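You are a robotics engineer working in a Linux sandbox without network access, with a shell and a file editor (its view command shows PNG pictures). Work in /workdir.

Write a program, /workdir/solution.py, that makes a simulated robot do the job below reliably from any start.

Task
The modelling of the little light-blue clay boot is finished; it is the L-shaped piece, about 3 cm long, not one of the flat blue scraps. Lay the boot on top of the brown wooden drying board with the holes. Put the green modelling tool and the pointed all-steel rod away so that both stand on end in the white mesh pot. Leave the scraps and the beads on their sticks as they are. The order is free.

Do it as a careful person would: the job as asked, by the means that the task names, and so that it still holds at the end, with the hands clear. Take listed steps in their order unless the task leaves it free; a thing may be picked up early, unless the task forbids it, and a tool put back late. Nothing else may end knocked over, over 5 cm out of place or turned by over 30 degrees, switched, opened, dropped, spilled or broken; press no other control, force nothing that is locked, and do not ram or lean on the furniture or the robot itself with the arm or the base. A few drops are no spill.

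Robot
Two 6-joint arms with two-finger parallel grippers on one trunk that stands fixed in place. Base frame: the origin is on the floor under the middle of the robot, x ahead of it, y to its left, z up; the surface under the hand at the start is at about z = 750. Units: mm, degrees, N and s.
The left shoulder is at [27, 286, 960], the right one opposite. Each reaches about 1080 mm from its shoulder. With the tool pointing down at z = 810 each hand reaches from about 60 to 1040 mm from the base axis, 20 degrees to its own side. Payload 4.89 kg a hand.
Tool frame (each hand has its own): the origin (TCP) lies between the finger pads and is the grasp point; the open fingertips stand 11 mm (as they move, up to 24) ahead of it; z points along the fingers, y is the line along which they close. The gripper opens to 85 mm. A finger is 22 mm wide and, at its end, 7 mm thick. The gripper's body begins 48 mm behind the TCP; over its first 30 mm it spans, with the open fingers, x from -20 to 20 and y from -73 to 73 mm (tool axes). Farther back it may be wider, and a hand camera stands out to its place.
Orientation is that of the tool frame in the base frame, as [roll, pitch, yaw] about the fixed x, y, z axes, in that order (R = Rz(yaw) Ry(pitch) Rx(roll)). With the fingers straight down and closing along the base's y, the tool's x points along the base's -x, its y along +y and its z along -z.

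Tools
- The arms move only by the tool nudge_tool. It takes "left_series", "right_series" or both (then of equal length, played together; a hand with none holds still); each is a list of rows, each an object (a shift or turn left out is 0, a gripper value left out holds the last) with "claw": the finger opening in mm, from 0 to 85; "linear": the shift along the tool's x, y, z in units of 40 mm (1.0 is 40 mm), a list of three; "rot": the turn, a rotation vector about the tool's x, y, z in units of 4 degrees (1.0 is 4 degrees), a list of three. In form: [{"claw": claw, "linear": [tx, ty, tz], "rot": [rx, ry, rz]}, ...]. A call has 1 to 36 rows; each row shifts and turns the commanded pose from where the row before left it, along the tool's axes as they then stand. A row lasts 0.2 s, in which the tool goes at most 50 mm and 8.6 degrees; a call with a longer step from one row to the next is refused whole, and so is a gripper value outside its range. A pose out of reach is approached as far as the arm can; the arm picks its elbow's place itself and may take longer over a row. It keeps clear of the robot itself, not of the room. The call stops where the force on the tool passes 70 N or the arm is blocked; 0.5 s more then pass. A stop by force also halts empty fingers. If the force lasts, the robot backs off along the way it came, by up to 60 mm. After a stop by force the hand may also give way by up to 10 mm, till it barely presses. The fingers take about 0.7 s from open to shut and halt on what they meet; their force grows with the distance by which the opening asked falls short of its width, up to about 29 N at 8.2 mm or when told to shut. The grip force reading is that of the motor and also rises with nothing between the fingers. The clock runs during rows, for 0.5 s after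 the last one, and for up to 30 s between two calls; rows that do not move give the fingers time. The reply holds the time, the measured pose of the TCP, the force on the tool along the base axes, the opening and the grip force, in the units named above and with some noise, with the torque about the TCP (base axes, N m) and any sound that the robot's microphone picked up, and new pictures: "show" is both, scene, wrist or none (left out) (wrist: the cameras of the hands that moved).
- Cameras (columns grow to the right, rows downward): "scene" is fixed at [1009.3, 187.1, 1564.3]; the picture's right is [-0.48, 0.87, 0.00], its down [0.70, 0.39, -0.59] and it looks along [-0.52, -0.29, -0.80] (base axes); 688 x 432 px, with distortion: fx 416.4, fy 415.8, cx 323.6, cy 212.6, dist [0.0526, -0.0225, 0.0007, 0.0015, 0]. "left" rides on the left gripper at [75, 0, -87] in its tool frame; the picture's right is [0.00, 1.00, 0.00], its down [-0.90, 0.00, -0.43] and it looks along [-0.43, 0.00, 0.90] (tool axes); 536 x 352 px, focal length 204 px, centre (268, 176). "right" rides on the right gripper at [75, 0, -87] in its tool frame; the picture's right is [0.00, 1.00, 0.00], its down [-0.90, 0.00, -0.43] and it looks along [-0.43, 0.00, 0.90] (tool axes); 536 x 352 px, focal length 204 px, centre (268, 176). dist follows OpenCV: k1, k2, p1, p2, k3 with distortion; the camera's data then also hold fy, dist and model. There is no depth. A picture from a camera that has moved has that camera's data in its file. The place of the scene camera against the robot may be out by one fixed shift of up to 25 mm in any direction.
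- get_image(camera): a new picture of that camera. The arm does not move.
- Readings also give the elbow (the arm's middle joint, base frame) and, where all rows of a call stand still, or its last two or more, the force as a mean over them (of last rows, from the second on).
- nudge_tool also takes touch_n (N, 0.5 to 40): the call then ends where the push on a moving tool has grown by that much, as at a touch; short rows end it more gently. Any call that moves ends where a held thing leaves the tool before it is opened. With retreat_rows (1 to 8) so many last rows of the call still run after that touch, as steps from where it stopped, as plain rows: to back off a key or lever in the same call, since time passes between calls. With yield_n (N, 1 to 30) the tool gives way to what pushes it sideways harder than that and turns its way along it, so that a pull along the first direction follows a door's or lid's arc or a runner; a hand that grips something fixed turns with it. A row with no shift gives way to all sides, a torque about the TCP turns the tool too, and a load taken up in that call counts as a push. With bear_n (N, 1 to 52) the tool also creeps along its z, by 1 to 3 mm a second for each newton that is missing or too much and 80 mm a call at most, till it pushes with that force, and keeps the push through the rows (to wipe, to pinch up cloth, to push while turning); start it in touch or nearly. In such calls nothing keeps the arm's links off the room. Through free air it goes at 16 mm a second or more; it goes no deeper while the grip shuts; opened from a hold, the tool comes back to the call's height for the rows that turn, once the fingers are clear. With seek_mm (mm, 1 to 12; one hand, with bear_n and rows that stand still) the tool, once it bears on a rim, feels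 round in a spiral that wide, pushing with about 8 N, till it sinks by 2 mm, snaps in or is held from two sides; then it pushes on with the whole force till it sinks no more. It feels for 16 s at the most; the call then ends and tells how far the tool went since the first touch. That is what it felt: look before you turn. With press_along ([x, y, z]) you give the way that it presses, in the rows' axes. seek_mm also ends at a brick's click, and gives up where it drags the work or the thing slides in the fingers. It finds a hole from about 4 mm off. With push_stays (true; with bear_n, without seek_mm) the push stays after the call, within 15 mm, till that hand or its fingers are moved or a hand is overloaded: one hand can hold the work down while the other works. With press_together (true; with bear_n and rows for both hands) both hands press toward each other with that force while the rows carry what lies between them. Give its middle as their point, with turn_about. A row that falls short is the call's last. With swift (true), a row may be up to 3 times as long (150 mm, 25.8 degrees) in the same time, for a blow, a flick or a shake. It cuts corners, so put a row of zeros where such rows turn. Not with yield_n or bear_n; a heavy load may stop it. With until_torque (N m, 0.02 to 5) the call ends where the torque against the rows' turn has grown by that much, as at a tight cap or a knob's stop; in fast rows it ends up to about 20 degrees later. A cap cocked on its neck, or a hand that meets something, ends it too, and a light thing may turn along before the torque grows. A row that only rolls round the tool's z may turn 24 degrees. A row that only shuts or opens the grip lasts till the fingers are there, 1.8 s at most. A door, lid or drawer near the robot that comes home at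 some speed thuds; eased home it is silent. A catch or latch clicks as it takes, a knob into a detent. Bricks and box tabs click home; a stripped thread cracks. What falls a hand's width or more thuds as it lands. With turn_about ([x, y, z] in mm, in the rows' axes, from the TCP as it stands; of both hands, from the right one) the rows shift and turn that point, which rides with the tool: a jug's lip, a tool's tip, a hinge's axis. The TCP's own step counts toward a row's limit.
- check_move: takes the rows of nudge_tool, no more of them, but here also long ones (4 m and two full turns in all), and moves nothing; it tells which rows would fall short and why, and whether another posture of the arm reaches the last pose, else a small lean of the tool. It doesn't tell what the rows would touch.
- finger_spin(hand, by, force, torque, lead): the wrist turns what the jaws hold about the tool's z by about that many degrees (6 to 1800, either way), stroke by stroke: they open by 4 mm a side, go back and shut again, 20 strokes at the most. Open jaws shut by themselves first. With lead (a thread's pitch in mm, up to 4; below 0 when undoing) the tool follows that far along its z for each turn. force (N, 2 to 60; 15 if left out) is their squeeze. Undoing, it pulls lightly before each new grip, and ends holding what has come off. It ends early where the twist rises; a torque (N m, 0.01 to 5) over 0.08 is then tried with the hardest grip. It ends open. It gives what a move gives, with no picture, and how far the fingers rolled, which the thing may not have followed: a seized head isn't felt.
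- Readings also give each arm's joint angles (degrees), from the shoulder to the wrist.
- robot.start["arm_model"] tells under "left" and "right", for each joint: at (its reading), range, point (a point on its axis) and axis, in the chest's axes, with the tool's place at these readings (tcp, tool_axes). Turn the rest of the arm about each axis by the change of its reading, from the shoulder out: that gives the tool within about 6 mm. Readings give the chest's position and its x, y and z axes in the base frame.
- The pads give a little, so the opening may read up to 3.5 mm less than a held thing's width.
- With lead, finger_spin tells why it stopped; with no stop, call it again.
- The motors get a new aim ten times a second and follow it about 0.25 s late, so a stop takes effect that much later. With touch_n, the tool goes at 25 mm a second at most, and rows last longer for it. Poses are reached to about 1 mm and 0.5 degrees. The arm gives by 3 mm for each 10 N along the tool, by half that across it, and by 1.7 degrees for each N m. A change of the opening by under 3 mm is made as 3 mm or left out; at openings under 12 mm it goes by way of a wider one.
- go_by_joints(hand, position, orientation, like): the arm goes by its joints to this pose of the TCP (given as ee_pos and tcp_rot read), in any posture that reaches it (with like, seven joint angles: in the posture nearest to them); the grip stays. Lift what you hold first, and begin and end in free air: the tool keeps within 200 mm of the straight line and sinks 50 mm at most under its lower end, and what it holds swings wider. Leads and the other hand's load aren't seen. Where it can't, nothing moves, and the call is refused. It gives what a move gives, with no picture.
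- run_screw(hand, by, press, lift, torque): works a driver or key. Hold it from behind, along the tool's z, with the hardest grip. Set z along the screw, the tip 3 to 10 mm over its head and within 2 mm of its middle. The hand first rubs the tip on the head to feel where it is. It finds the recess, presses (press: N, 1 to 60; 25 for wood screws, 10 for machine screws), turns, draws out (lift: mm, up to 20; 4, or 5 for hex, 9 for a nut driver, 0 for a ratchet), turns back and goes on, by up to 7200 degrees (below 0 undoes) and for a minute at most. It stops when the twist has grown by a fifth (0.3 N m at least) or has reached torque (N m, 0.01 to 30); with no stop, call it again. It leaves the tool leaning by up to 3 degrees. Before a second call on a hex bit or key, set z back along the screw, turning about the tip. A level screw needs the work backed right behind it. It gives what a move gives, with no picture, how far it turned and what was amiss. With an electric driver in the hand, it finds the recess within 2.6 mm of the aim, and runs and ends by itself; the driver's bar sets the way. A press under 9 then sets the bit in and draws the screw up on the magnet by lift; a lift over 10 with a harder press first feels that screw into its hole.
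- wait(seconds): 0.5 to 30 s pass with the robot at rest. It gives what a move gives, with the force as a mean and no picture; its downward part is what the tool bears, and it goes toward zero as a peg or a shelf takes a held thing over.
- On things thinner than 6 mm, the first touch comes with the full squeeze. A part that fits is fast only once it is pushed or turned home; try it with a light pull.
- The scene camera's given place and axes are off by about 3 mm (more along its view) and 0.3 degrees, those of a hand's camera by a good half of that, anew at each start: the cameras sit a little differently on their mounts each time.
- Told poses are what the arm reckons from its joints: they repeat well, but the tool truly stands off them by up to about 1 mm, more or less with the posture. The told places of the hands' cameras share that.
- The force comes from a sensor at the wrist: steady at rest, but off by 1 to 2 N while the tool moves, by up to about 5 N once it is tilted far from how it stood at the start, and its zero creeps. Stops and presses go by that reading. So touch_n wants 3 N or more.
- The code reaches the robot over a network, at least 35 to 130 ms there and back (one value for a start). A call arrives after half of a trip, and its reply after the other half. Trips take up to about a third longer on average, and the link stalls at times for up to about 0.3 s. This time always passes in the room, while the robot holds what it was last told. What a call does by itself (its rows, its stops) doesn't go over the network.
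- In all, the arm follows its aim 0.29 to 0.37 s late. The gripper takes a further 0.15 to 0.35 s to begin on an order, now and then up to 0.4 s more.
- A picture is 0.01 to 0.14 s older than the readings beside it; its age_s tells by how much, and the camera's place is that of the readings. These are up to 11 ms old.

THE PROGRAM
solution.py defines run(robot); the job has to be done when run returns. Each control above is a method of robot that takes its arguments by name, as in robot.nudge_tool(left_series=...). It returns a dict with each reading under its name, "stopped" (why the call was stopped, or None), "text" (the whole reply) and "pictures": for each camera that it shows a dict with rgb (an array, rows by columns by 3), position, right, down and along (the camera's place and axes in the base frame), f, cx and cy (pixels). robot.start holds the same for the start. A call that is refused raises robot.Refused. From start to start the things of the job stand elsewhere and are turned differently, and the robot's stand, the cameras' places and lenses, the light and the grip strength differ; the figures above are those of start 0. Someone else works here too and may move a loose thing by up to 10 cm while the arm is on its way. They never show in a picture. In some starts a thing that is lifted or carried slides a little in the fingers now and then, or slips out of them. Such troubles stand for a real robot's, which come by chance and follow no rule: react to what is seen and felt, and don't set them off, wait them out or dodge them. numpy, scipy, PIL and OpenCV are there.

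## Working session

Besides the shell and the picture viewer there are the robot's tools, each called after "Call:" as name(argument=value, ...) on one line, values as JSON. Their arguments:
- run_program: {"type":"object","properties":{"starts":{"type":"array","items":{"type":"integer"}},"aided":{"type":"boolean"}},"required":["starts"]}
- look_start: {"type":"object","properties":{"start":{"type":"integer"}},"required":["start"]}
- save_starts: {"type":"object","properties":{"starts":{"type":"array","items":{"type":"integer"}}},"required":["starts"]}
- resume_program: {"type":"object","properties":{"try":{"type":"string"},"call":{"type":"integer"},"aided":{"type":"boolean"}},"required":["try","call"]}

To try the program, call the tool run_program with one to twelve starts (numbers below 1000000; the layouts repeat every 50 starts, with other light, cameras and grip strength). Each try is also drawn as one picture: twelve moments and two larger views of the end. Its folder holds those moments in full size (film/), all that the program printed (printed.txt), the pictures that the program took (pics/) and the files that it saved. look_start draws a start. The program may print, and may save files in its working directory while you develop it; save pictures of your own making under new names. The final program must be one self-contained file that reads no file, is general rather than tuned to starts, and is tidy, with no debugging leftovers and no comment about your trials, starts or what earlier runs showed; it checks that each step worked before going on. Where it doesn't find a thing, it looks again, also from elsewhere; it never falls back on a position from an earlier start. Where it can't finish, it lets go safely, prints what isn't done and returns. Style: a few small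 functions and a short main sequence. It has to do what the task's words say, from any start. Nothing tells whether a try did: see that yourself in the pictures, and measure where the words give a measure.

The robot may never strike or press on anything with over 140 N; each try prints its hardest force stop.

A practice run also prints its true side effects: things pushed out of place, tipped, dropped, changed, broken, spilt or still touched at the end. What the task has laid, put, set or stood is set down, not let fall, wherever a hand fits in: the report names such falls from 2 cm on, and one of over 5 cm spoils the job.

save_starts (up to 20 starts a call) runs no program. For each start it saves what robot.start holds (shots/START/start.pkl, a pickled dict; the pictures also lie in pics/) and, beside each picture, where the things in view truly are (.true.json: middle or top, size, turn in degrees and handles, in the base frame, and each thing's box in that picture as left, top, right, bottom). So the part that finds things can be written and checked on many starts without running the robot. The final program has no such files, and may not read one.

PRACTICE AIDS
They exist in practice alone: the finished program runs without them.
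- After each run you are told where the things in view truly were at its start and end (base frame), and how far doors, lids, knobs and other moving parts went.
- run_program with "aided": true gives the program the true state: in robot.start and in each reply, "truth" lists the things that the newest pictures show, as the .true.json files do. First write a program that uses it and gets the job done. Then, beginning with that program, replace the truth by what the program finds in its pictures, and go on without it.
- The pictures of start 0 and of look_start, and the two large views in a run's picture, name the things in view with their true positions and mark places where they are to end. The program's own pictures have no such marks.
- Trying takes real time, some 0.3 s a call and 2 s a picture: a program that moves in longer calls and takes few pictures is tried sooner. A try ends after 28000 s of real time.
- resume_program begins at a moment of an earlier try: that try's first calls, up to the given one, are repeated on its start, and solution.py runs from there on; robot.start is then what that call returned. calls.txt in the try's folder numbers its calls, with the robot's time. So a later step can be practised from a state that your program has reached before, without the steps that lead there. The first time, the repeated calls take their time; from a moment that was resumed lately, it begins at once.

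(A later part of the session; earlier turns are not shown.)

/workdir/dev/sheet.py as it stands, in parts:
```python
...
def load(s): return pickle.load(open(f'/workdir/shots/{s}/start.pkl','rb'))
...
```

```bash
cd /workdir && cat solution.py
```

```text
"""Lay the clay boot on the drying board and stand the two modelling tools in the mesh pot."""
from collections import deque, namedtuple
from functools import partial
from itertools import cycle, product

import cv2
import numpy as np
from scipy.spatial.transform import Rotation

UP = np.array([0.0, 0.0, 1.0])
TABLE, MAT_TOP, BOARD_TOP, POT_RIM = 750, 753, 778, 848
POT_RADIUS = 40


# ---------------------------------------------------------------- geometry

def heading(azimuth):
    return np.array([np.cos(np.radians(azimuth)), np.sin(np.radians(azimuth)), 0.0])


def at(point, z):
    return np.array([point[0], point[1], z], float)


def apart(a, b):
    return np.hypot(a[0] - b[0], a[1] - b[1])


def aligned(yaw, azimuth):
    """Of the two directions along a line at yaw, the one nearer to azimuth."""
    return azimuth + (yaw - azimuth + 90) % 180 - 90


def attitude(azimuth, tilt=0):
    """Tool axes with the camera toward azimuth and the fingers leaning that way by tilt."""
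    side, lean = heading(azimuth), np.radians(tilt)
    x = np.cos(lean) * side + np.sin(lean) * UP
    z = np.sin(lean) * side - np.cos(lean) * UP
    return np.c_[x, np.cross(z, x), z]


def project(picture, points):
    rays = points - np.asarray(picture['position'])
    depth = np.maximum(rays @ picture['along'], 1e-3)
    return np.stack([picture['cx'] + picture['f'] * (rays @ picture['right']) / depth,
                     picture['cy'] + picture['f'] * (rays @ picture['down']) / depth], -1) - 0.5


# ---------------------------------------------------------------- seeing

def clear_of_fingers(picture, opening):
    """Mask of the pixels of a hand camera that its own gripper does not cover."""
    camera = dict(picture, position=(75, 0, -87), right=(0, 1, 0), down=(-0.904, 0, -0.427), along=(-0.427, 0, 0.904))
    half, tip = opening / 2, 25 - 13 * (opening / 85) ** 2.5
    finger = [(12, half - 1, tip), (12, half + 9, tip), (-12, half - 1, tip), (12, half - 1, tip - 40),
              (15, half + 15, tip - 30), (-20, half - 1, tip - 60)]
    knuckle = [(15, half + 16, tip - 34), (15, half - 1, tip - 34), (21, half / 2 + 48, -60), (21, 62, -85),
               (-20, half * 0.8, -55), (21, half / 2, -85)]
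    palm = [(18, 40, -56), (18, 0, -56), (18, 0, -85), (18, 45, -85)]
    mask = np.ones(picture['rgb'].shape[:2], np.uint8)
    for part in (finger, knuckle, palm):
        for side in (1, -1):
            outline = project(camera, np.array(part) * (1, side, 1))
            cv2.fillConvexPoly(mask, cv2.convexHull(np.int32(np.round(outline))), 0)
    return cv2.erode(mask, np.ones((3, 3)))


View = namedtuple('View', 'blue green light seen')


def ground_grid(centre, half, cell):
    steps = cell * np.arange(-np.ceil(half / cell), np.ceil(half / cell) + 1)
    return np.dstack(np.meshgrid(centre[0] + steps, centre[1] + steps))


def within(grid, centre, radius):
    return np.linalg.norm(grid - centre[:2], axis=2) < radius


def top_view(picture, grid, z):
    """The picture laid flat on the plane at height z, as log colours against the plain ground."""
    pixels = project(picture, np.dstack([grid, np.full(grid.shape[:2], z)])).astype(np.float32)
    seen = cv2.remap(picture['clear'], pixels, None, cv2.INTER_NEAREST) > 0
    r, g, b = cv2.split(np.log(cv2.remap(picture['rgb'], pixels, None, cv2.INTER_LINEAR).astype(np.float32) + 8))
    blue, green, light = b - r, g - (r + b) / 2, (r + g + b) / 3
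    plain = seen & (np.abs(green) < 0.1) & (np.abs(blue) < 0.55)
    usual_blue, usual_light = (np.median(plane[plain]) if plain.any() else 0 for plane in (blue, light))
    return View((blue - usual_blue) * seen, green * seen, (light - usual_light) * seen, seen)


def above(values, level, width):
    return np.clip((values - level) / width, -1, 1)


def blur(values, sigma):
    return cv2.GaussianBlur(np.float32(values), (0, 0), sigma)


def grown(mask, size):
    return cv2.dilate(np.uint8(mask), np.ones((size, size))) > 0


def ground(values, size):
    """The values with everything much smaller than size pixels taken out."""
    return (cv2.medianBlur(np.uint8(np.clip(128 + 100 * values, 0, 255)), size) - np.float32(127.5)) / 100


def edges(values, faint):
    """Edges as complex numbers: strength up to 1, at twice the angle of the gradient."""
    dy, dx = np.gradient(blur(values, 1))
    return (dx + 1j * dy) ** 2 / (dx ** 2 + dy ** 2 + faint ** 2)


def mat_grey(view):
    return [np.minimum(above(view.blue, 0.11, 0.05), -above(np.abs(view.green), 0.08, 0.03))]


def clay_blue(view):
    around = cv2.dilate(ground(view.blue, 61), np.ones((31, 31)))
    return [np.minimum(above(view.blue - around, 0.1, 0.06), -above(np.abs(view.green), 0.15, 0.05))]


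def tool_green(view):
    return [np.minimum(above(view.green, 0.2, 0.1), above(view.blue, 0.15, 0.1))]


def wood_brown(view):
    red = -view.blue / 2 - view.green
    usual = np.median(red[view.seen]) if view.seen.any() else 0
    return [np.minimum(above(red - usual, 0.095, 0.03), above(view.green, -0.12, 0.04))]


def streaks(view, weight):
    """Thin streaks and the direction of their edges, where weight allows them."""
    light, sides = blur(view.light, 1), -edges(view.light, 0.025)
    streak = (1 + above(blur(np.abs(light - ground(light, 21)), 1.5), 0.06, 0.04)) / 2
    return [streak * weight, sides.real * weight, sides.imag * weight]


def steel_on_table(view):
    """Streaks on plain ground that is alike on both sides."""
    green, blue = blur(view.green, 1.5), blur(view.blue, 1.5)
    coloured = (green < -0.065) | (green > 0.13) | (np.abs(blue) > 0.3) | (blue / 2 + green < -0.11)
    step = cv2.morphologyEx(ground(blue, 21), cv2.MORPH_GRADIENT, np.ones((11, 11)))
    return streaks(view, ~grown(~grown(~coloured, 4), 15) * ~grown(~view.seen, 11) * (1 - above(step, 0.1, 0.04)) / 2)


def steel_in_pot(view):
    """Streaks other than those of the green tool."""
    return streaks(view, ~grown(blur(view.green, 1) > 0.1, 13))


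def symmetric(half_outline):
    return np.array(half_outline + [(x, -y) for x, y in half_outline[::-1]])


# outlines: mm, x along the thing's yaw; heights: planes on which it has to show; margin: width of the
# border that has to look different; cell: mm a pixel; sure: least score that counts as found.
Model = namedtuple('Model', 'name evidence outlines heights margin cell yaws sure')
Found = namedtuple('Found', 'score place yaw')

BOOT_SIDE = np.array([(-6, 6), (3, 5.7), (19, 6.8), (20.5, -6), (4, -6.2), (2, -8.5), (-0.5, -15.5), (-5.5, -20),
                      (-9.3, -16), (-8.2, -3)])
BOOT = Model('boot', clay_blue, [BOOT_SIDE, BOOT_SIDE * (1, -1)], [758], 3, 0.7, range(0, 360, 6), 0.58)
UPRIGHT_BOOT = Model('boot', clay_blue, [symmetric([(-6, 2.5), (-2.5, 6), (2.5, 6), (6, 2.5)])], [757, 777], 3, 0.7,
                     [0], 0.5)
MAT = Model('mat', mat_grey, [symmetric([(-150, 225), (-90, 225)])], [MAT_TOP], 28, 4, [0], 0.3)
BOARD = Model('board', wood_brown, [symmetric([(-80, 50), (80, 50)])], [MAT_TOP + 2, BOARD_TOP], 12, 2,
              range(0, 180, 3), 0.45)
ROD = Model('steel rod', steel_on_table, [symmetric([(-74, 2.5), (-55, 6), (0, 6), (40, 3.3), (74, 1.5)])], [756], 9, 1,
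            range(0, 360, 3), 0.36)
GREEN = Model('green tool', tool_green, [symmetric([(-75, 3), (-30, 4.5), (15, 7.5), (50, 8), (75, 2)])], [756], 6, 1,
              range(0, 360, 3), 0.5)
ROD_IN_POT = Model('steel rod', steel_in_pot, [symmetric([(-22, 5), (22, 5)])], [760], 9, 1, range(0, 180, 6), 0.1)
GREEN_IN_POT = ROD_IN_POT._replace(name='green tool', evidence=tool_green, margin=6, sure=0.2)


def stencil(model, outline, yaw):
    """Filter that weighs the inside of the turned outline against its border."""
    radius = int((np.hypot(*outline.T).max() + model.margin) / model.cell) + 1
    corners = outline @ np.array([heading(yaw)[:2], heading(yaw + 90)[:2]]) / model.cell + radius
    inside = cv2.fillPoly(np.zeros((2 * radius + 1,) * 2, np.uint8), [np.int32(np.round(corners * 16))], 1, shift=4)
    border = (cv2.distanceTransform(1 - inside, cv2.DIST_L2, 3) * model.cell <= model.margin) & (inside == 0)
    return np.float32(inside / inside.sum() - border / border.sum()) / 2


def peak(scores, grid, centre, reach, yaw=0):
    scores = np.where(np.abs(grid - centre[:2]).max(2) <= reach, scores, -1)
    best = np.unravel_index(scores.argmax(), scores.shape)
    return Found(float(scores[best]), at(grid[best], 0), yaw)


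def match(model, pictures, centre, reach):
    """Best fit of the model's outline within reach of centre."""
    grid = ground_grid(centre, reach + max(np.hypot(*model.outlines[0].T).max(), 40) + model.margin, model.cell)
    evidence, looks = 0, 0
    for picture in pictures:
        views = [top_view(picture, grid, z) for z in model.heights]
        evidence += np.min([np.array(model.evidence(view)) * view.seen for view in views], 0)
        looks += np.any([view.seen for view in views], 0)
    evidence = evidence / np.maximum(looks, 1)
    fits = []
    for outline, yaw in product(model.outlines, model.yaws):
        turned = np.tensordot([1, *heading(2 * yaw)[:2]][:len(evidence)], evidence, 1)
        scores = cv2.filter2D(np.float32(turned), -1, stencil(model, outline, yaw), borderType=cv2.BORDER_CONSTANT)
        fits.append(peak(scores, grid, centre, reach, yaw))
    return max(fits, key=lambda fit: fit.score)


def match_pot(picture, centre, reach, heights=(POT_RIM - 1, TABLE + 2)):
    """Best place for the circles of the pot's rim and foot, from edges that follow them."""
    grid = ground_grid(centre, reach + 50, 1.5)
    offsets = ground_grid((0, 0), 46, 1.5) @ (1, 1j)
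    band = np.exp(-((np.abs(offsets) - POT_RADIUS) / 2.5) ** 2)
    ring = band / band.sum() * np.exp(2j * np.angle(offsets))
    scores = []
    for z in heights:
        view = top_view(picture, grid, z)
        lines = (0.6 * edges(view.light, 0.018) + 0.4 * edges(view.blue, 0.012)) * ~grown(~view.seen, 7)
        scores.append(sum(cv2.filter2D(np.float32(part(lines)), -1, np.float32(part(ring)))
                          for part in (np.real, np.imag)))
    return peak((np.mean(scores, 0) + np.min(scores, 0)) / 2, grid, centre, reach)


def nearby(model, yaw, spread=15):
    return model._replace(yaws=yaw + np.arange(-spread, spread + 1, 1.5))


def curved_handle(picture, point, azimuth):
    """Middle and direction of the stretch of the green tool that the finger pads will touch."""
    grid = ground_grid(point, 15, 0.5)
    green = (tool_green(top_view(picture, grid, 756))[0] > 0.5) & within(grid, point, 15)
    if green.sum() < 100:
        return point, azimuth
    dx, dy, x, y = cv2.fitLine(np.float32(grid[green]), cv2.DIST_L2, 0, 0.01, 0.01).ravel()
    return at((x, y), 0), aligned(np.degrees(np.arctan2(dy, dx)), azimuth)


# ---------------------------------------------------------------- moving

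LOW, HIGH = 815, 950    # heights of travel: under the lamp, and over all that stands on the table
FINGERTIP = 24          # how far nearly shut fingers reach beyond the grasp point
AZIMUTHS = 18, 342      # the range in which the wrist is turned


class Trouble(Exception):
    """A step did not turn out as planned."""


class Hand:
    def __init__(self, robot, side):
        self.robot, self.side, self.outward = robot, side, 1 if side == 'left' else -1
        self.taken_from = None
        self.read(robot.start)

    def read(self, reply):
        self.place = np.array(reply[self.side + '_ee_pos'])
        self.opening = reply[self.side + '_grip_width']
        self.axes = Rotation.from_euler('xyz', reply[self.side + '_tcp_rot'], degrees=True).as_matrix()
        self.azimuth = (np.degrees(np.arctan2(self.axes[1, 1], self.axes[0, 1])) + 90) % 360
        self.tilt = np.degrees(np.arctan2(self.axes[2, 0], -self.axes[2, 2]))

    def play(self, rows, **options):
        try:
            reply = self.robot.nudge_tool(**{self.side + '_series': rows}, **options)
        except self.robot.Refused as refusal:
            raise Trouble(f'a move was refused: {refusal}') from refusal
        self.read(reply)
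        return reply['stopped']

    def move(self, place, azimuth=None, tilt=None, step=35, **options):
        """Go straight to a pose. With touch_n, tells whether a touch ended the move."""
        start = np.r_[self.place, self.azimuth, self.tilt]
        change = np.r_[place, self.azimuth if azimuth is None else azimuth, self.tilt if tilt is None else tilt] - start
        count = 1 + int(max(np.linalg.norm(change[:3]) / step, np.linalg.norm(change[3:]) / 6.5))
        frames = [self.axes] + [attitude(*(start + change * (i + 1) / count)[3:]) for i in range(count)]
        rows = [{'linear': (now.T @ change[:3] / count / 40).tolist(),
                 'rot': (np.degrees(Rotation.from_matrix(now.T @ then).as_rotvec()) / 4).tolist()}
                for now, then in zip(frames, frames[1:])]
        for first in range(0, count, 36):
            stopped = self.play(rows[first:first + 36], **options)
            if stopped and 'left the tool' in stopped:
                self.taken_from = None
                raise Trouble('it slipped out of the fingers')
            if stopped and not options:
                raise Trouble('the arm was stopped on its way')
            if stopped:
                return True
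        if np.linalg.norm(self.place - place) > 12:
            raise Trouble('the arm does not reach')
        return False

    def grip(self, opening):
        self.play([{'claw': opening}])
        return self.opening

    def take(self, opening):
        """Close on a thing, and note the pose in case it has to be put back."""
        self.taken_from = self.place, self.azimuth
        return self.grip(opening)

    def let_go(self, opening):
        self.taken_from = None
        self.grip(opening)

    def look(self):
        picture = dict(self.robot.get_image(camera=self.side)['pictures'][self.side])
        picture['clear'] = clear_of_fingers(picture, self.opening)
        return picture


class Bench:
    """The two hands and what they have learnt about the table."""

    def __init__(self, robot):
        self.left, self.right = Hand(robot, 'left'), Hand(robot, 'right')
        self.mat = self.pot = None
        self.survey_shifts = cycle((0, -130, 130))

    @property
    def lamp(self):
        """Beyond this x the desk lamp hangs over the table, and the wrist has to stay low."""
        return 500 if self.mat is None else self.mat[0] - 25

    def floor(self, point):
        return MAT_TOP if np.all(np.abs(point - self.mat)[:2] < (150, 225)) else TABLE

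    def travel(self, hand, place, azimuth, tilt=0, height=HIGH):
        """Go up, across and down to a pose, ducking under the lamp."""
        def way_up(point):
            edge, low = (min(point[0], self.lamp), point[1]), max(point[2], LOW)
            return [point, at(point, low), at(edge, low), at(edge, max(low, height))]

        for point in way_up(hand.place):
            if np.linalg.norm(point - hand.place) > 3:
                hand.move(point)
        for point in way_up(place)[::-1]:
            if np.linalg.norm(np.r_[point - hand.place, azimuth - hand.azimuth, tilt - hand.tilt]) > 3:
                hand.move(point, azimuth, tilt)

    def park(self, hand):
        self.travel(hand, at((400, 480 * hand.outward), 1050), 180)

    def park_both(self):
        for hand in sorted((self.left, self.right), key=lambda hand: hand.place[2]):
            self.park(hand)

    def hands_are_clear(self):
        return min(self.left.place[2], self.right.place[2]) > HIGH + 50

    def call_on(self, hand):
        """Give the table to this hand alone."""
        self.park(self.right if hand is self.left else self.left)
        return hand


# ---------------------------------------------------------------- finding

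# Places to look from, measured from the middle of the mat.
OVER_BOARD = [(-50, 130), (-40, 230), (-40, 30)]
OVER_MAT = [(-70, -30), (-50, 130), (-130, 50), (-70, -140), (-200, -20)]


def survey(bench):
    """Look along the near side of the table with both hands, for the mat and the pot."""
    shift, pictures = next(bench.survey_shifts), []
    for hand, y in ((bench.right, -330), (bench.left, 200)):
        bench.travel(bench.call_on(hand), at((400, y + shift), 1050), 180, 12)
        pictures.append(hand.look())
    if bench.mat is None:
        mat = match(MAT, pictures, np.array([650, 0, 0]), 260)
        if mat.score < MAT.sure:
            raise Trouble('the mat is not to be seen')
        bench.mat = mat.place
    strip = [match_pot(picture, at((bench.mat[0] - 340, y), 0), 170)
             for picture in pictures for y in range(-660, 661, 330)]
    bench.pot = max(strip, key=lambda fit: fit.score).place


def overviews(bench, hand, viewpoints):
    """Pictures of the table from one viewpoint after another, each with the middle of what it shows."""
    for offset in viewpoints:
        place = at(bench.mat[:2] + offset, HIGH)
        bench.travel(hand, place, 180, -5)
        hand.grip(85)
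        yield hand.look(), place


def search(bench, hand, model, viewpoints):
    for picture, middle in overviews(bench, hand, viewpoints):
        found = match(model, [picture], middle, 190)
        if found.score >= model.sure:
            return found
    raise Trouble(f'the {model.name} is not to be seen')


def confirm(picture, model, found, reach=22):
    """Look again from close by, since things may be moved while the hand is on its way."""
    again = match(nearby(model, found.yaw), [picture], found.place, reach)
    if again.score < model.sure:
        raise Trouble(f'the {model.name} is no longer where it was seen')
    return again


# ---------------------------------------------------------------- the boot

AJAR = 22               # opening round the boot's shaft
PINCH = 9.6             # opening to ask for on it: the fingers end within 1 mm of that, which leaves no dent
LOOSE = 9.45            # a pinch that ends wider than this does not hold
LYING = 0.71            # least close-up score of a boot that lies on its side


def prepare_pinch(hand):
    """Leave the fingers ajar so that their next closing is likely to hold.

    The fingers close in steps of 2 mm from where they stand, and working them in the air shifts that place."""
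    for _ in range(20):
        hand.grip(PINCH - 1.1)
        if hand.grip(AJAR) > AJAR + 0.25:
            return


def shaft_grasp(bench, hand, boot):
    """Grasp point and azimuth on the boot's shaft, from two close looks a quarter turn apart.

    The camera's offset on its mount turns with the hand, so the two looks together cancel it."""
    azimuth = np.clip((boot.yaw + 180) % 360, *AZIMUTHS)
    turn, fits = -90 if azimuth > 180 else 90, []
    for side, approach in ((azimuth + turn, partial(bench.travel, hand)), (azimuth, hand.move)):
        approach(at(boot.place - 20 * heading(side), LOW), side)
        picture = hand.look()
        fits.append(match(BOOT._replace(yaws=range(0, 360, 2)), [picture], boot.place, 20))
    if np.mean([fit.score for fit in fits]) < LYING:
        shaft = confirm(picture, UPRIGHT_BOOT, boot).place
        return at(shaft, bench.floor(shaft) + FINGERTIP + 12), azimuth
    first, second = (fit.place @ (1, 1j, 0) for fit in fits)
    offset = (first - second) / (np.exp(1j * np.radians(turn)) - 1)
    if abs(offset) > 9:
        raise Trouble('the boot has moved')
    shaft = fits[1].place - (offset.real, offset.imag, 0) + 13 * heading(fits[1].yaw)
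    return at(shaft, bench.floor(shaft) + FINGERTIP + 1.7), np.clip((fits[1].yaw + 180) % 360, *AZIMUTHS)


def check_boot_held(hand):
    picture, between = hand.look(), hand.place + 4 * heading(hand.azimuth)
    grid = ground_grid(between, 45, 0.7)
    view = top_view(dict(picture, clear=np.ones_like(picture['clear'])), grid, hand.place[2] - 20)
    if np.mean(clay_blue(view)[0][within(grid, between, 8)] > 0) < 0.3:
        hand.let_go(AJAR)
        raise Trouble('the boot is not in the fingers')


def pick_boot(bench, hand):
    """Pinch the boot by its shaft and lift it. Returns how far it hangs below the grasp point."""
    boot = search(bench, hand, BOOT, OVER_MAT)
    for _ in range(5):
        prepare_pinch(hand)
        grasp, azimuth = shaft_grasp(bench, hand, boot)
        hand.move(grasp + 14 * UP, azimuth, 0)
        if hand.move(grasp, azimuth, 0, step=4, touch_n=3) and hand.place[2] > grasp[2] + 2:
            raise Trouble('the fingers met something beside the boot')
        if hand.take(PINCH) < LOOSE:
            hang = hand.place[2] - bench.floor(grasp)
            hand.move(at(grasp, LOW), step=8)
            check_boot_held(hand)
            return hang
        hand.let_go(AJAR)
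        hand.move(at(grasp, LOW), step=10)
    raise Trouble('the pinch stays too loose')


def find_board(bench, hand):
    for picture, _ in overviews(bench, hand, OVER_BOARD):
        board = match(BOARD, [picture], at(bench.mat[:2] + (60, 130), 0), 220)
        if board.score >= BOARD.sure:
            return board, picture
    raise Trouble('the board is not to be seen')


def free_corner(board):
    """Grasp point and azimuth at the board's near right corner, with the hand's thin side to the beads."""
    along = aligned(board.yaw, 250)
    return board.place + 41 * heading(along) - 21 * heading(along + 90), along - 40


def lay_boot(bench):
    hand = bench.call_on(bench.left)
    board, _ = find_board(bench, hand)
    level = BOARD_TOP + pick_boot(bench, hand)
    for _ in range(3):
        corner, azimuth = free_corner(board)
        bench.travel(hand, at(corner, level + 12), azimuth, height=LOW)
        board = confirm(hand.look(), BOARD._replace(sure=0.2), board, 110)
        if apart(free_corner(board)[0], corner) < 10:
            check_boot_held(hand)
            hand.move(at(corner, level + 0.3), step=3, touch_n=3)
            hand.let_go(AJAR)
            hand.move(at(corner, LOW + 15), step=10)
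            return
    raise Trouble('the board does not stay in its place')


def boot_is_laid(bench):
    board, picture = find_board(bench, bench.call_on(bench.left))
    boot = match(BOOT._replace(heights=[BOARD_TOP + 5]), [picture], board.place, 85)
    offset = np.array([heading(board.yaw), heading(board.yaw + 90)]) @ (boot.place - board.place)
    return boot.score >= BOOT.sure and np.all(np.abs(offset) < (76, 46))


# ---------------------------------------------------------------- the tools

POT_SURE = 0.27         # least score that counts as the pot
EMPTY = 1               # shut fingers that stand narrower than this hold nothing
STEEP = 74              # tilt of the hand that brings a held tool nearly upright

# holds: places to take it by, in mm from its middle toward the handle's end; side: its half of the pot.
Tool = namedtuple('Tool', 'lying standing holds side')


def tool_grasp(bench, hand, tool):
    """Find the tool and look again from close by. Returns grasp point, azimuth, and the free end in the hand's axes."""
    toward_pot = [share * (bench.pot - bench.mat)[:2] + (30, 0) for share in (0.6, 1)]
    found = search(bench, hand, tool.lying, OVER_MAT + toward_pot)
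    hold = max(tool.holds, key=lambda hold: min(apart(found.place - hold * heading(found.yaw), bench.pot), 90))
    azimuth = (found.yaw + (180 if hold > 0 else 0)) % 360
    over = found.place + 55 * heading(azimuth)
    height = POT_RIM + 30 if apart(over, bench.pot) < 110 else 835 if over[0] < bench.lamp else LOW
    hand.grip(60)
    bench.travel(hand, at(over, height), np.clip(azimuth, *AZIMUTHS))
    picture = hand.look()
    found = confirm(picture, tool.lying._replace(sure=0.75 * tool.lying.sure), found)
    azimuth = aligned(found.yaw, azimuth)
    grasp, far_end = (found.place + along * heading(azimuth) for along in (abs(hold), -74))
    if tool.lying is GREEN:
        grasp, azimuth = curved_handle(picture, grasp, azimuth)
    return grasp, np.clip(azimuth, *AZIMUTHS), attitude(azimuth).T @ (far_end - grasp - 21 * UP)


def pick_tool(bench, hand, tool):
    """Take the tool by one half and lift it. Returns its free end in the hand's axes."""
    grasp, azimuth, free_end = tool_grasp(bench, hand, tool)
    level = bench.floor(grasp) + FINGERTIP
    hand.grip(26)
    hand.move(at(grasp, hand.place[2]), azimuth, 0)
    hand.move(at(grasp, level - 6), azimuth, 0, step=3, touch_n=3)
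    hand.move(hand.place + UP)
    if hand.place[2] > level + 14 or not EMPTY < hand.take(0) < 20:
        hand.let_go(26)
        tool.holds.rotate(-1)
        raise Trouble(f'the fingers did not get hold of the {tool.lying.name}')
    hand.move(at(grasp, LOW), step=10)
    return free_end


def hand_for_pot(bench):
    return bench.call_on(bench.left if bench.pot[1] > -30 else bench.right)


def look_into_pot(bench, hand):
    """Bring the camera right above the pot, following it if it was moved."""
    for _ in range(5):
        swing = np.degrees(np.arccos(np.clip((bench.lamp - 20 - bench.pot[0]) / 235, -0.2, 0.94)))
        azimuth = 180 + hand.outward * swing
        bench.travel(hand, at(bench.pot - 65 * heading(azimuth), HIGH + 15), azimuth, 10)
        picture = hand.look()
        pot = match_pot(picture, bench.pot, 120)
        if pot.score < POT_SURE:
            survey(bench)
            bench.call_on(hand)
            continue
        moved, bench.pot = apart(pot.place, bench.pot), pot.place
        if moved < 15:
            return picture
    raise Trouble('the pot is not to be seen')


def stand_in_pot(bench, hand, free_end, side):
    """Turn the held tool upright, lower its free end to the floor of the pot and let it go."""
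    for back, aside in ((12, 12 * side), (12, -12 * side), (0, 0)):
        look_into_pot(bench, hand)
        if hand.opening < EMPTY:
            hand.let_go(40)
            raise Trouble('it slipped out of the fingers')
        azimuth = hand.azimuth
        axes = attitude(azimuth, STEEP)
        spot = bench.pot - back * heading(azimuth) + aside * axes[:, 1] - axes @ free_end
        hand.move(spot + (POT_RIM + 62) * UP, azimuth, STEEP)
        blocked = hand.move(spot + (TABLE + 28) * UP, step=15, touch_n=5)
        if not blocked and hand.move(spot + (TABLE - 20) * UP, step=3, touch_n=3):
            hand.let_go(40)
            hand.move(hand.place - 40 * axes[:, 2] + 70 * UP)
            return
        hand.move(spot + (POT_RIM + 62) * UP)
    raise Trouble('the way into the pot is blocked')


def stow_tool(bench, tool):
    look_into_pot(bench, hand_for_pot(bench))
    hand = hand_for_pot(bench)
    stand_in_pot(bench, hand, pick_tool(bench, hand, tool), tool.side)


def tool_is_stowed(bench, tool):
    picture = look_into_pot(bench, hand_for_pot(bench))
    return match(tool.standing, [picture], bench.pot, 18).score >= tool.standing.sure


# ---------------------------------------------------------------- the job

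Step = namedtuple('Step', 'name do is_done')


def put_back(bench):
    """Set down whatever a hand still holds where it was taken from."""
    for hand in (bench.left, bench.right):
        if hand.taken_from:
            place, azimuth = hand.taken_from
            bench.travel(hand, place + 15 * UP, azimuth, height=hand.place[2])
            hand.move(place, step=3, touch_n=3)
            hand.let_go(AJAR)


def persist(bench, step, tries=4):
    """Try a step till it is seen to be done. Returns None then, or else what went wrong."""
    reason = 'it did not stay there'
    for _ in range(tries):
        try:
            try:
                put_back(bench)
                step.do()
            except Trouble as trouble:
                reason = trouble
                print(f'Trouble with {step.name}: {trouble}.')
                put_back(bench)
            if step.is_done():
                return None
        except Trouble as trouble:
            reason = trouble
    return reason


def work_through(bench, steps):
    """Do the steps, and come back to those that failed, since one thing may have lain in another's way."""
    undone = [step for step in steps if persist(bench, step)]
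    reasons = {step.name: persist(bench, step) for step in undone}
    for name, reason in reasons.items():
        if reason:
            print(f'Not done: {name} ({reason}).')


def run(robot):
    bench = Bench(robot)
    tools = Tool(ROD, ROD_IN_POT, deque((40, 22, -40)), 1), Tool(GREEN, GREEN_IN_POT, deque((40, 52)), -1)
    work_through(bench, [Step('finding the mat and the pot, and so the whole job',
                              partial(survey, bench), lambda: bench.pot is not None)])
    if bench.pot is not None:
        work_through(bench, [
            Step('laying the boot on the board', partial(lay_boot, bench), partial(boot_is_laid, bench)),
            *(Step(f'standing the {tool.lying.name} in the pot',
                   partial(stow_tool, bench, tool), partial(tool_is_stowed, bench, tool)) for tool in tools)])
    work_through(bench, [Step('moving the hands clear', bench.park_both, bench.hands_are_clear)])
```

```bash
cd /workdir && python - <<'E'
import glob,json,cv2,numpy as np
fs=sorted(glob.glob('runs/025_start46833/pics/*_left.png'))
for f in fs[:26]:
    j=json.load(open(f[:-4]+'.json'))
    print(f[-12:], np.round(j['position']), np.round(j['along'],2))
ims=[cv2.imread(f) for f in fs[1:13]]
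rows=[np.hstack(ims[i:i+3]) for i in range(0,12,3)]
cv2.imwrite('dev/m.png',np.vstack(rows))
E
```

```text
000_left.png [ 601.  264. 1081.] [ 0.43  0.   -0.9 ]
010_left.png [ 345.  199. 1150.] [ 0.23  0.   -0.97]
013_left.png [ 535.   82. 1030.] [ 0.5  -0.   -0.87]
017_left.png [ 513.  -78. 1030.] [ 0.51 -0.   -0.86]
027_left.png [622.  22. 902.] [ 0.21 -0.37 -0.91]
030_left.png [604. -51. 902.] [ 0.37  0.21 -0.91]
049_left.png [622.  23. 901.] [ 0.22 -0.38 -0.9 ]
052_left.png [602. -52. 901.] [ 0.38  0.22 -0.9 ]
058_left.png [601. -61. 902.] [ 0.34  0.25 -0.9 ]
065_left.png [ 534.   82. 1030.] [ 0.51 -0.   -0.86]
068_left.png [ 534.   82. 1030.] [ 0.51 -0.   -0.86]
071_left.png [ 514.  -78. 1030.] [ 0.51  0.   -0.86]
081_left.png [630.  25. 901.] [ 0.18 -0.39 -0.9 ]
084_left.png [603. -47. 902.] [ 0.39  0.17 -0.9 ]
090_left.png [596. -45. 901.] [ 0.41  0.15 -0.9 ]
097_left.png [ 533.   81. 1029.] [ 0.51  0.01 -0.86]
099_left.png [ 533.   81. 1029.] [ 0.51  0.01 -0.86]
103_left.png [ 513.  -78. 1030.] [ 0.51 -0.   -0.86]
113_left.png [643.  29. 902.] [ 0.09 -0.42 -0.9 ]
115_left.png [601. -37. 902.] [ 0.42  0.09 -0.9 ]
121_left.png [595. -36. 901.] [ 0.42  0.09 -0.9 ]
128_left.png [ 534.   82. 1030.] [ 0.5   0.   -0.87]
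130_left.png [ 534.   82. 1030.] [ 0.5   0.   -0.87]
134_left.png [ 514.  -77. 1030.] [ 0.51 -0.   -0.86]
141_left.png [644.  28. 901.] [ 0.09 -0.42 -0.9 ]
144_left.png [602. -36. 902.] [ 0.42  0.08 -0.91]
```

View /workdir/dev/m.png

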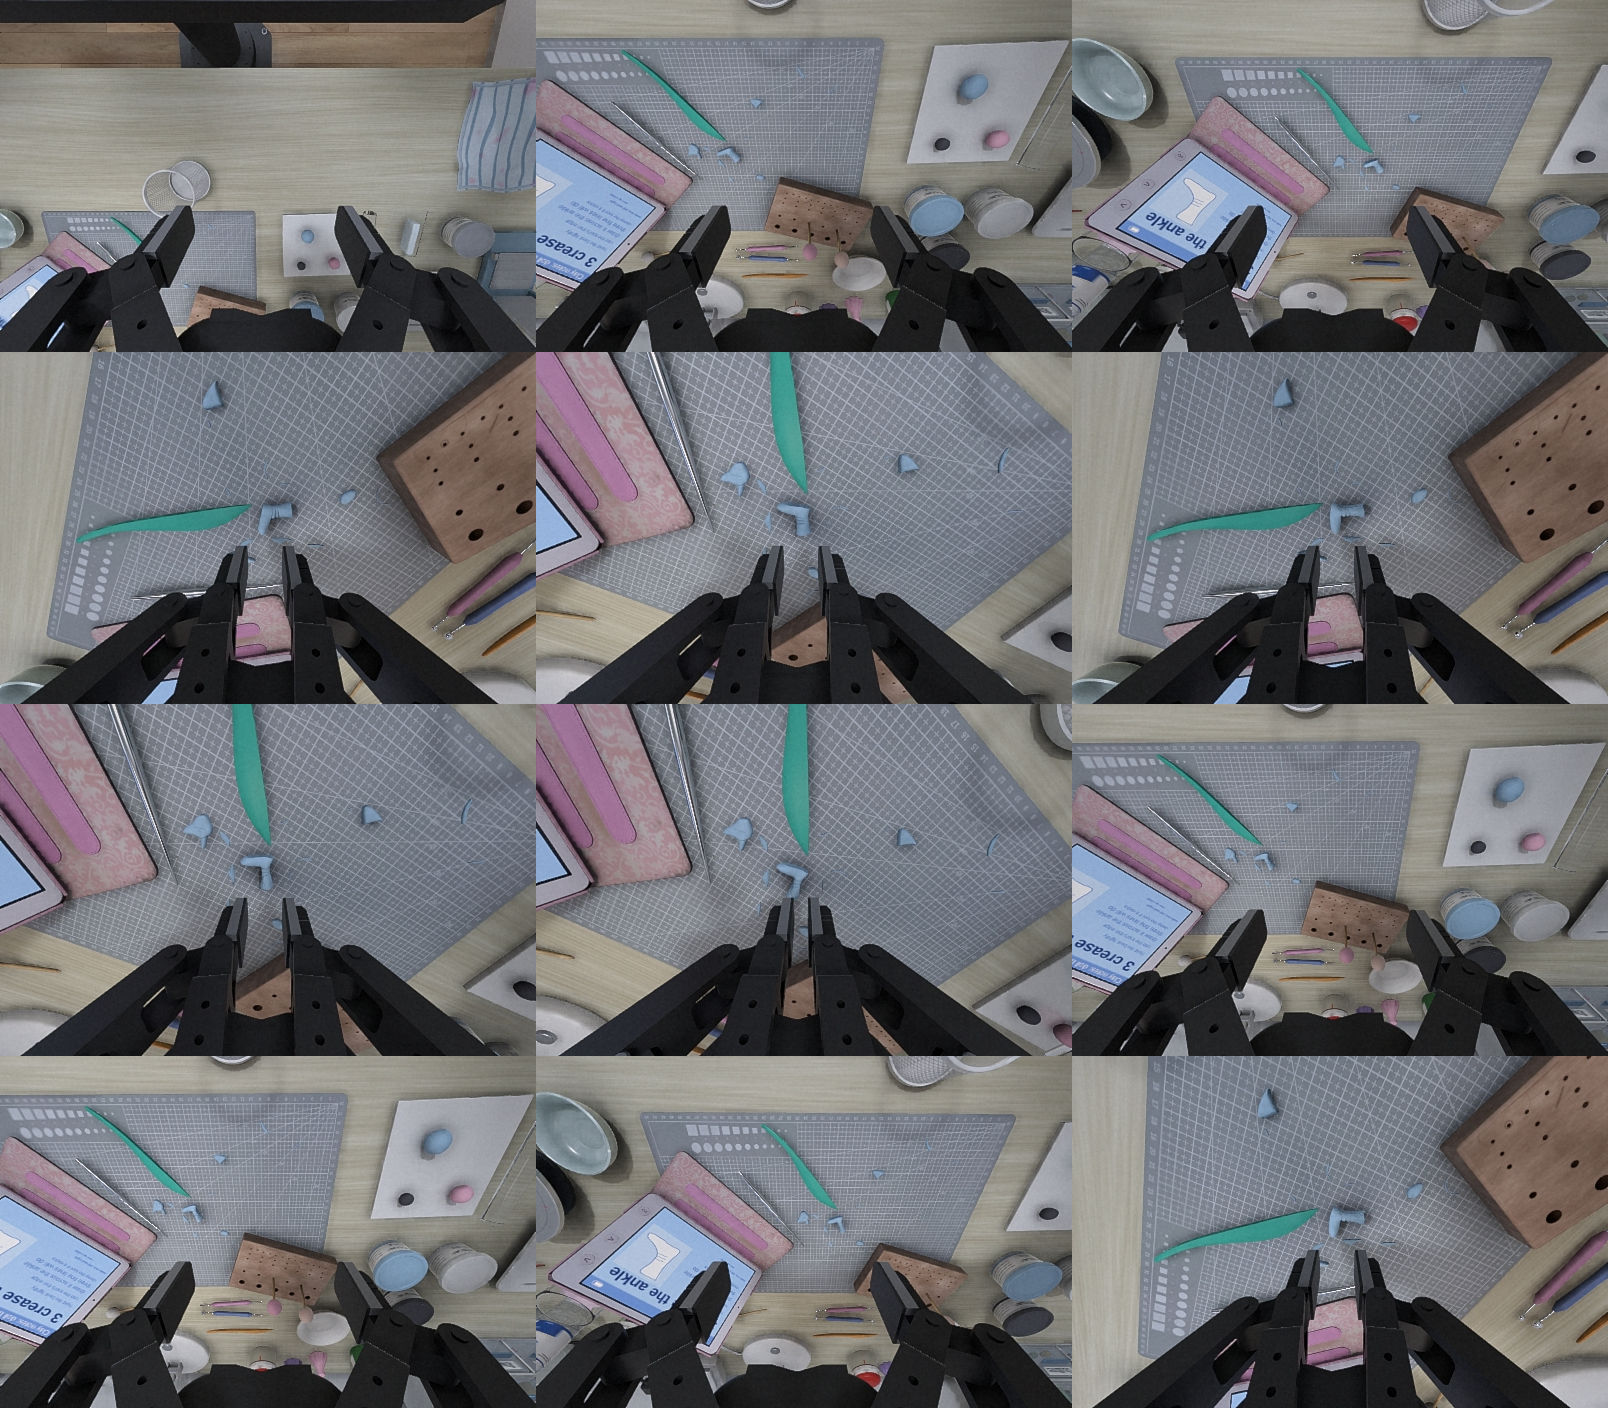

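```bash
cd /workdir && python - <<'E'
import glob,json,cv2,numpy as np
fs=sorted(glob.glob('runs/025_start46833/pics/*_left.png'))
tiles=[]
for f in fs:
    j=json.load(open(f[:-4]+'.json'))
    p=np.array(j['position'])
    if abs(p[2]-901.5)<3 and np.hypot(p[0]-650,p[1]+28)<90:
        im=cv2.imread(f)
        t=cv2.resize(im[135:215,225:305],None,fx=4,fy=4,interpolation=cv2.INTER_CUBIC)
        cv2.putText(t,f[-12:-9],(5,20),0,0.7,(0,255,255),2)
        tiles.append(t)
print(len(tiles))
while len(tiles)%5: tiles.append(np.zeros_like(tiles[0]))
cv2.imwrite('dev/m.png',np.vstack([np.hstack(tiles[i:i+5]) for i in range(0,min(len(tiles),25),5)]))
E
```

```text
34
```

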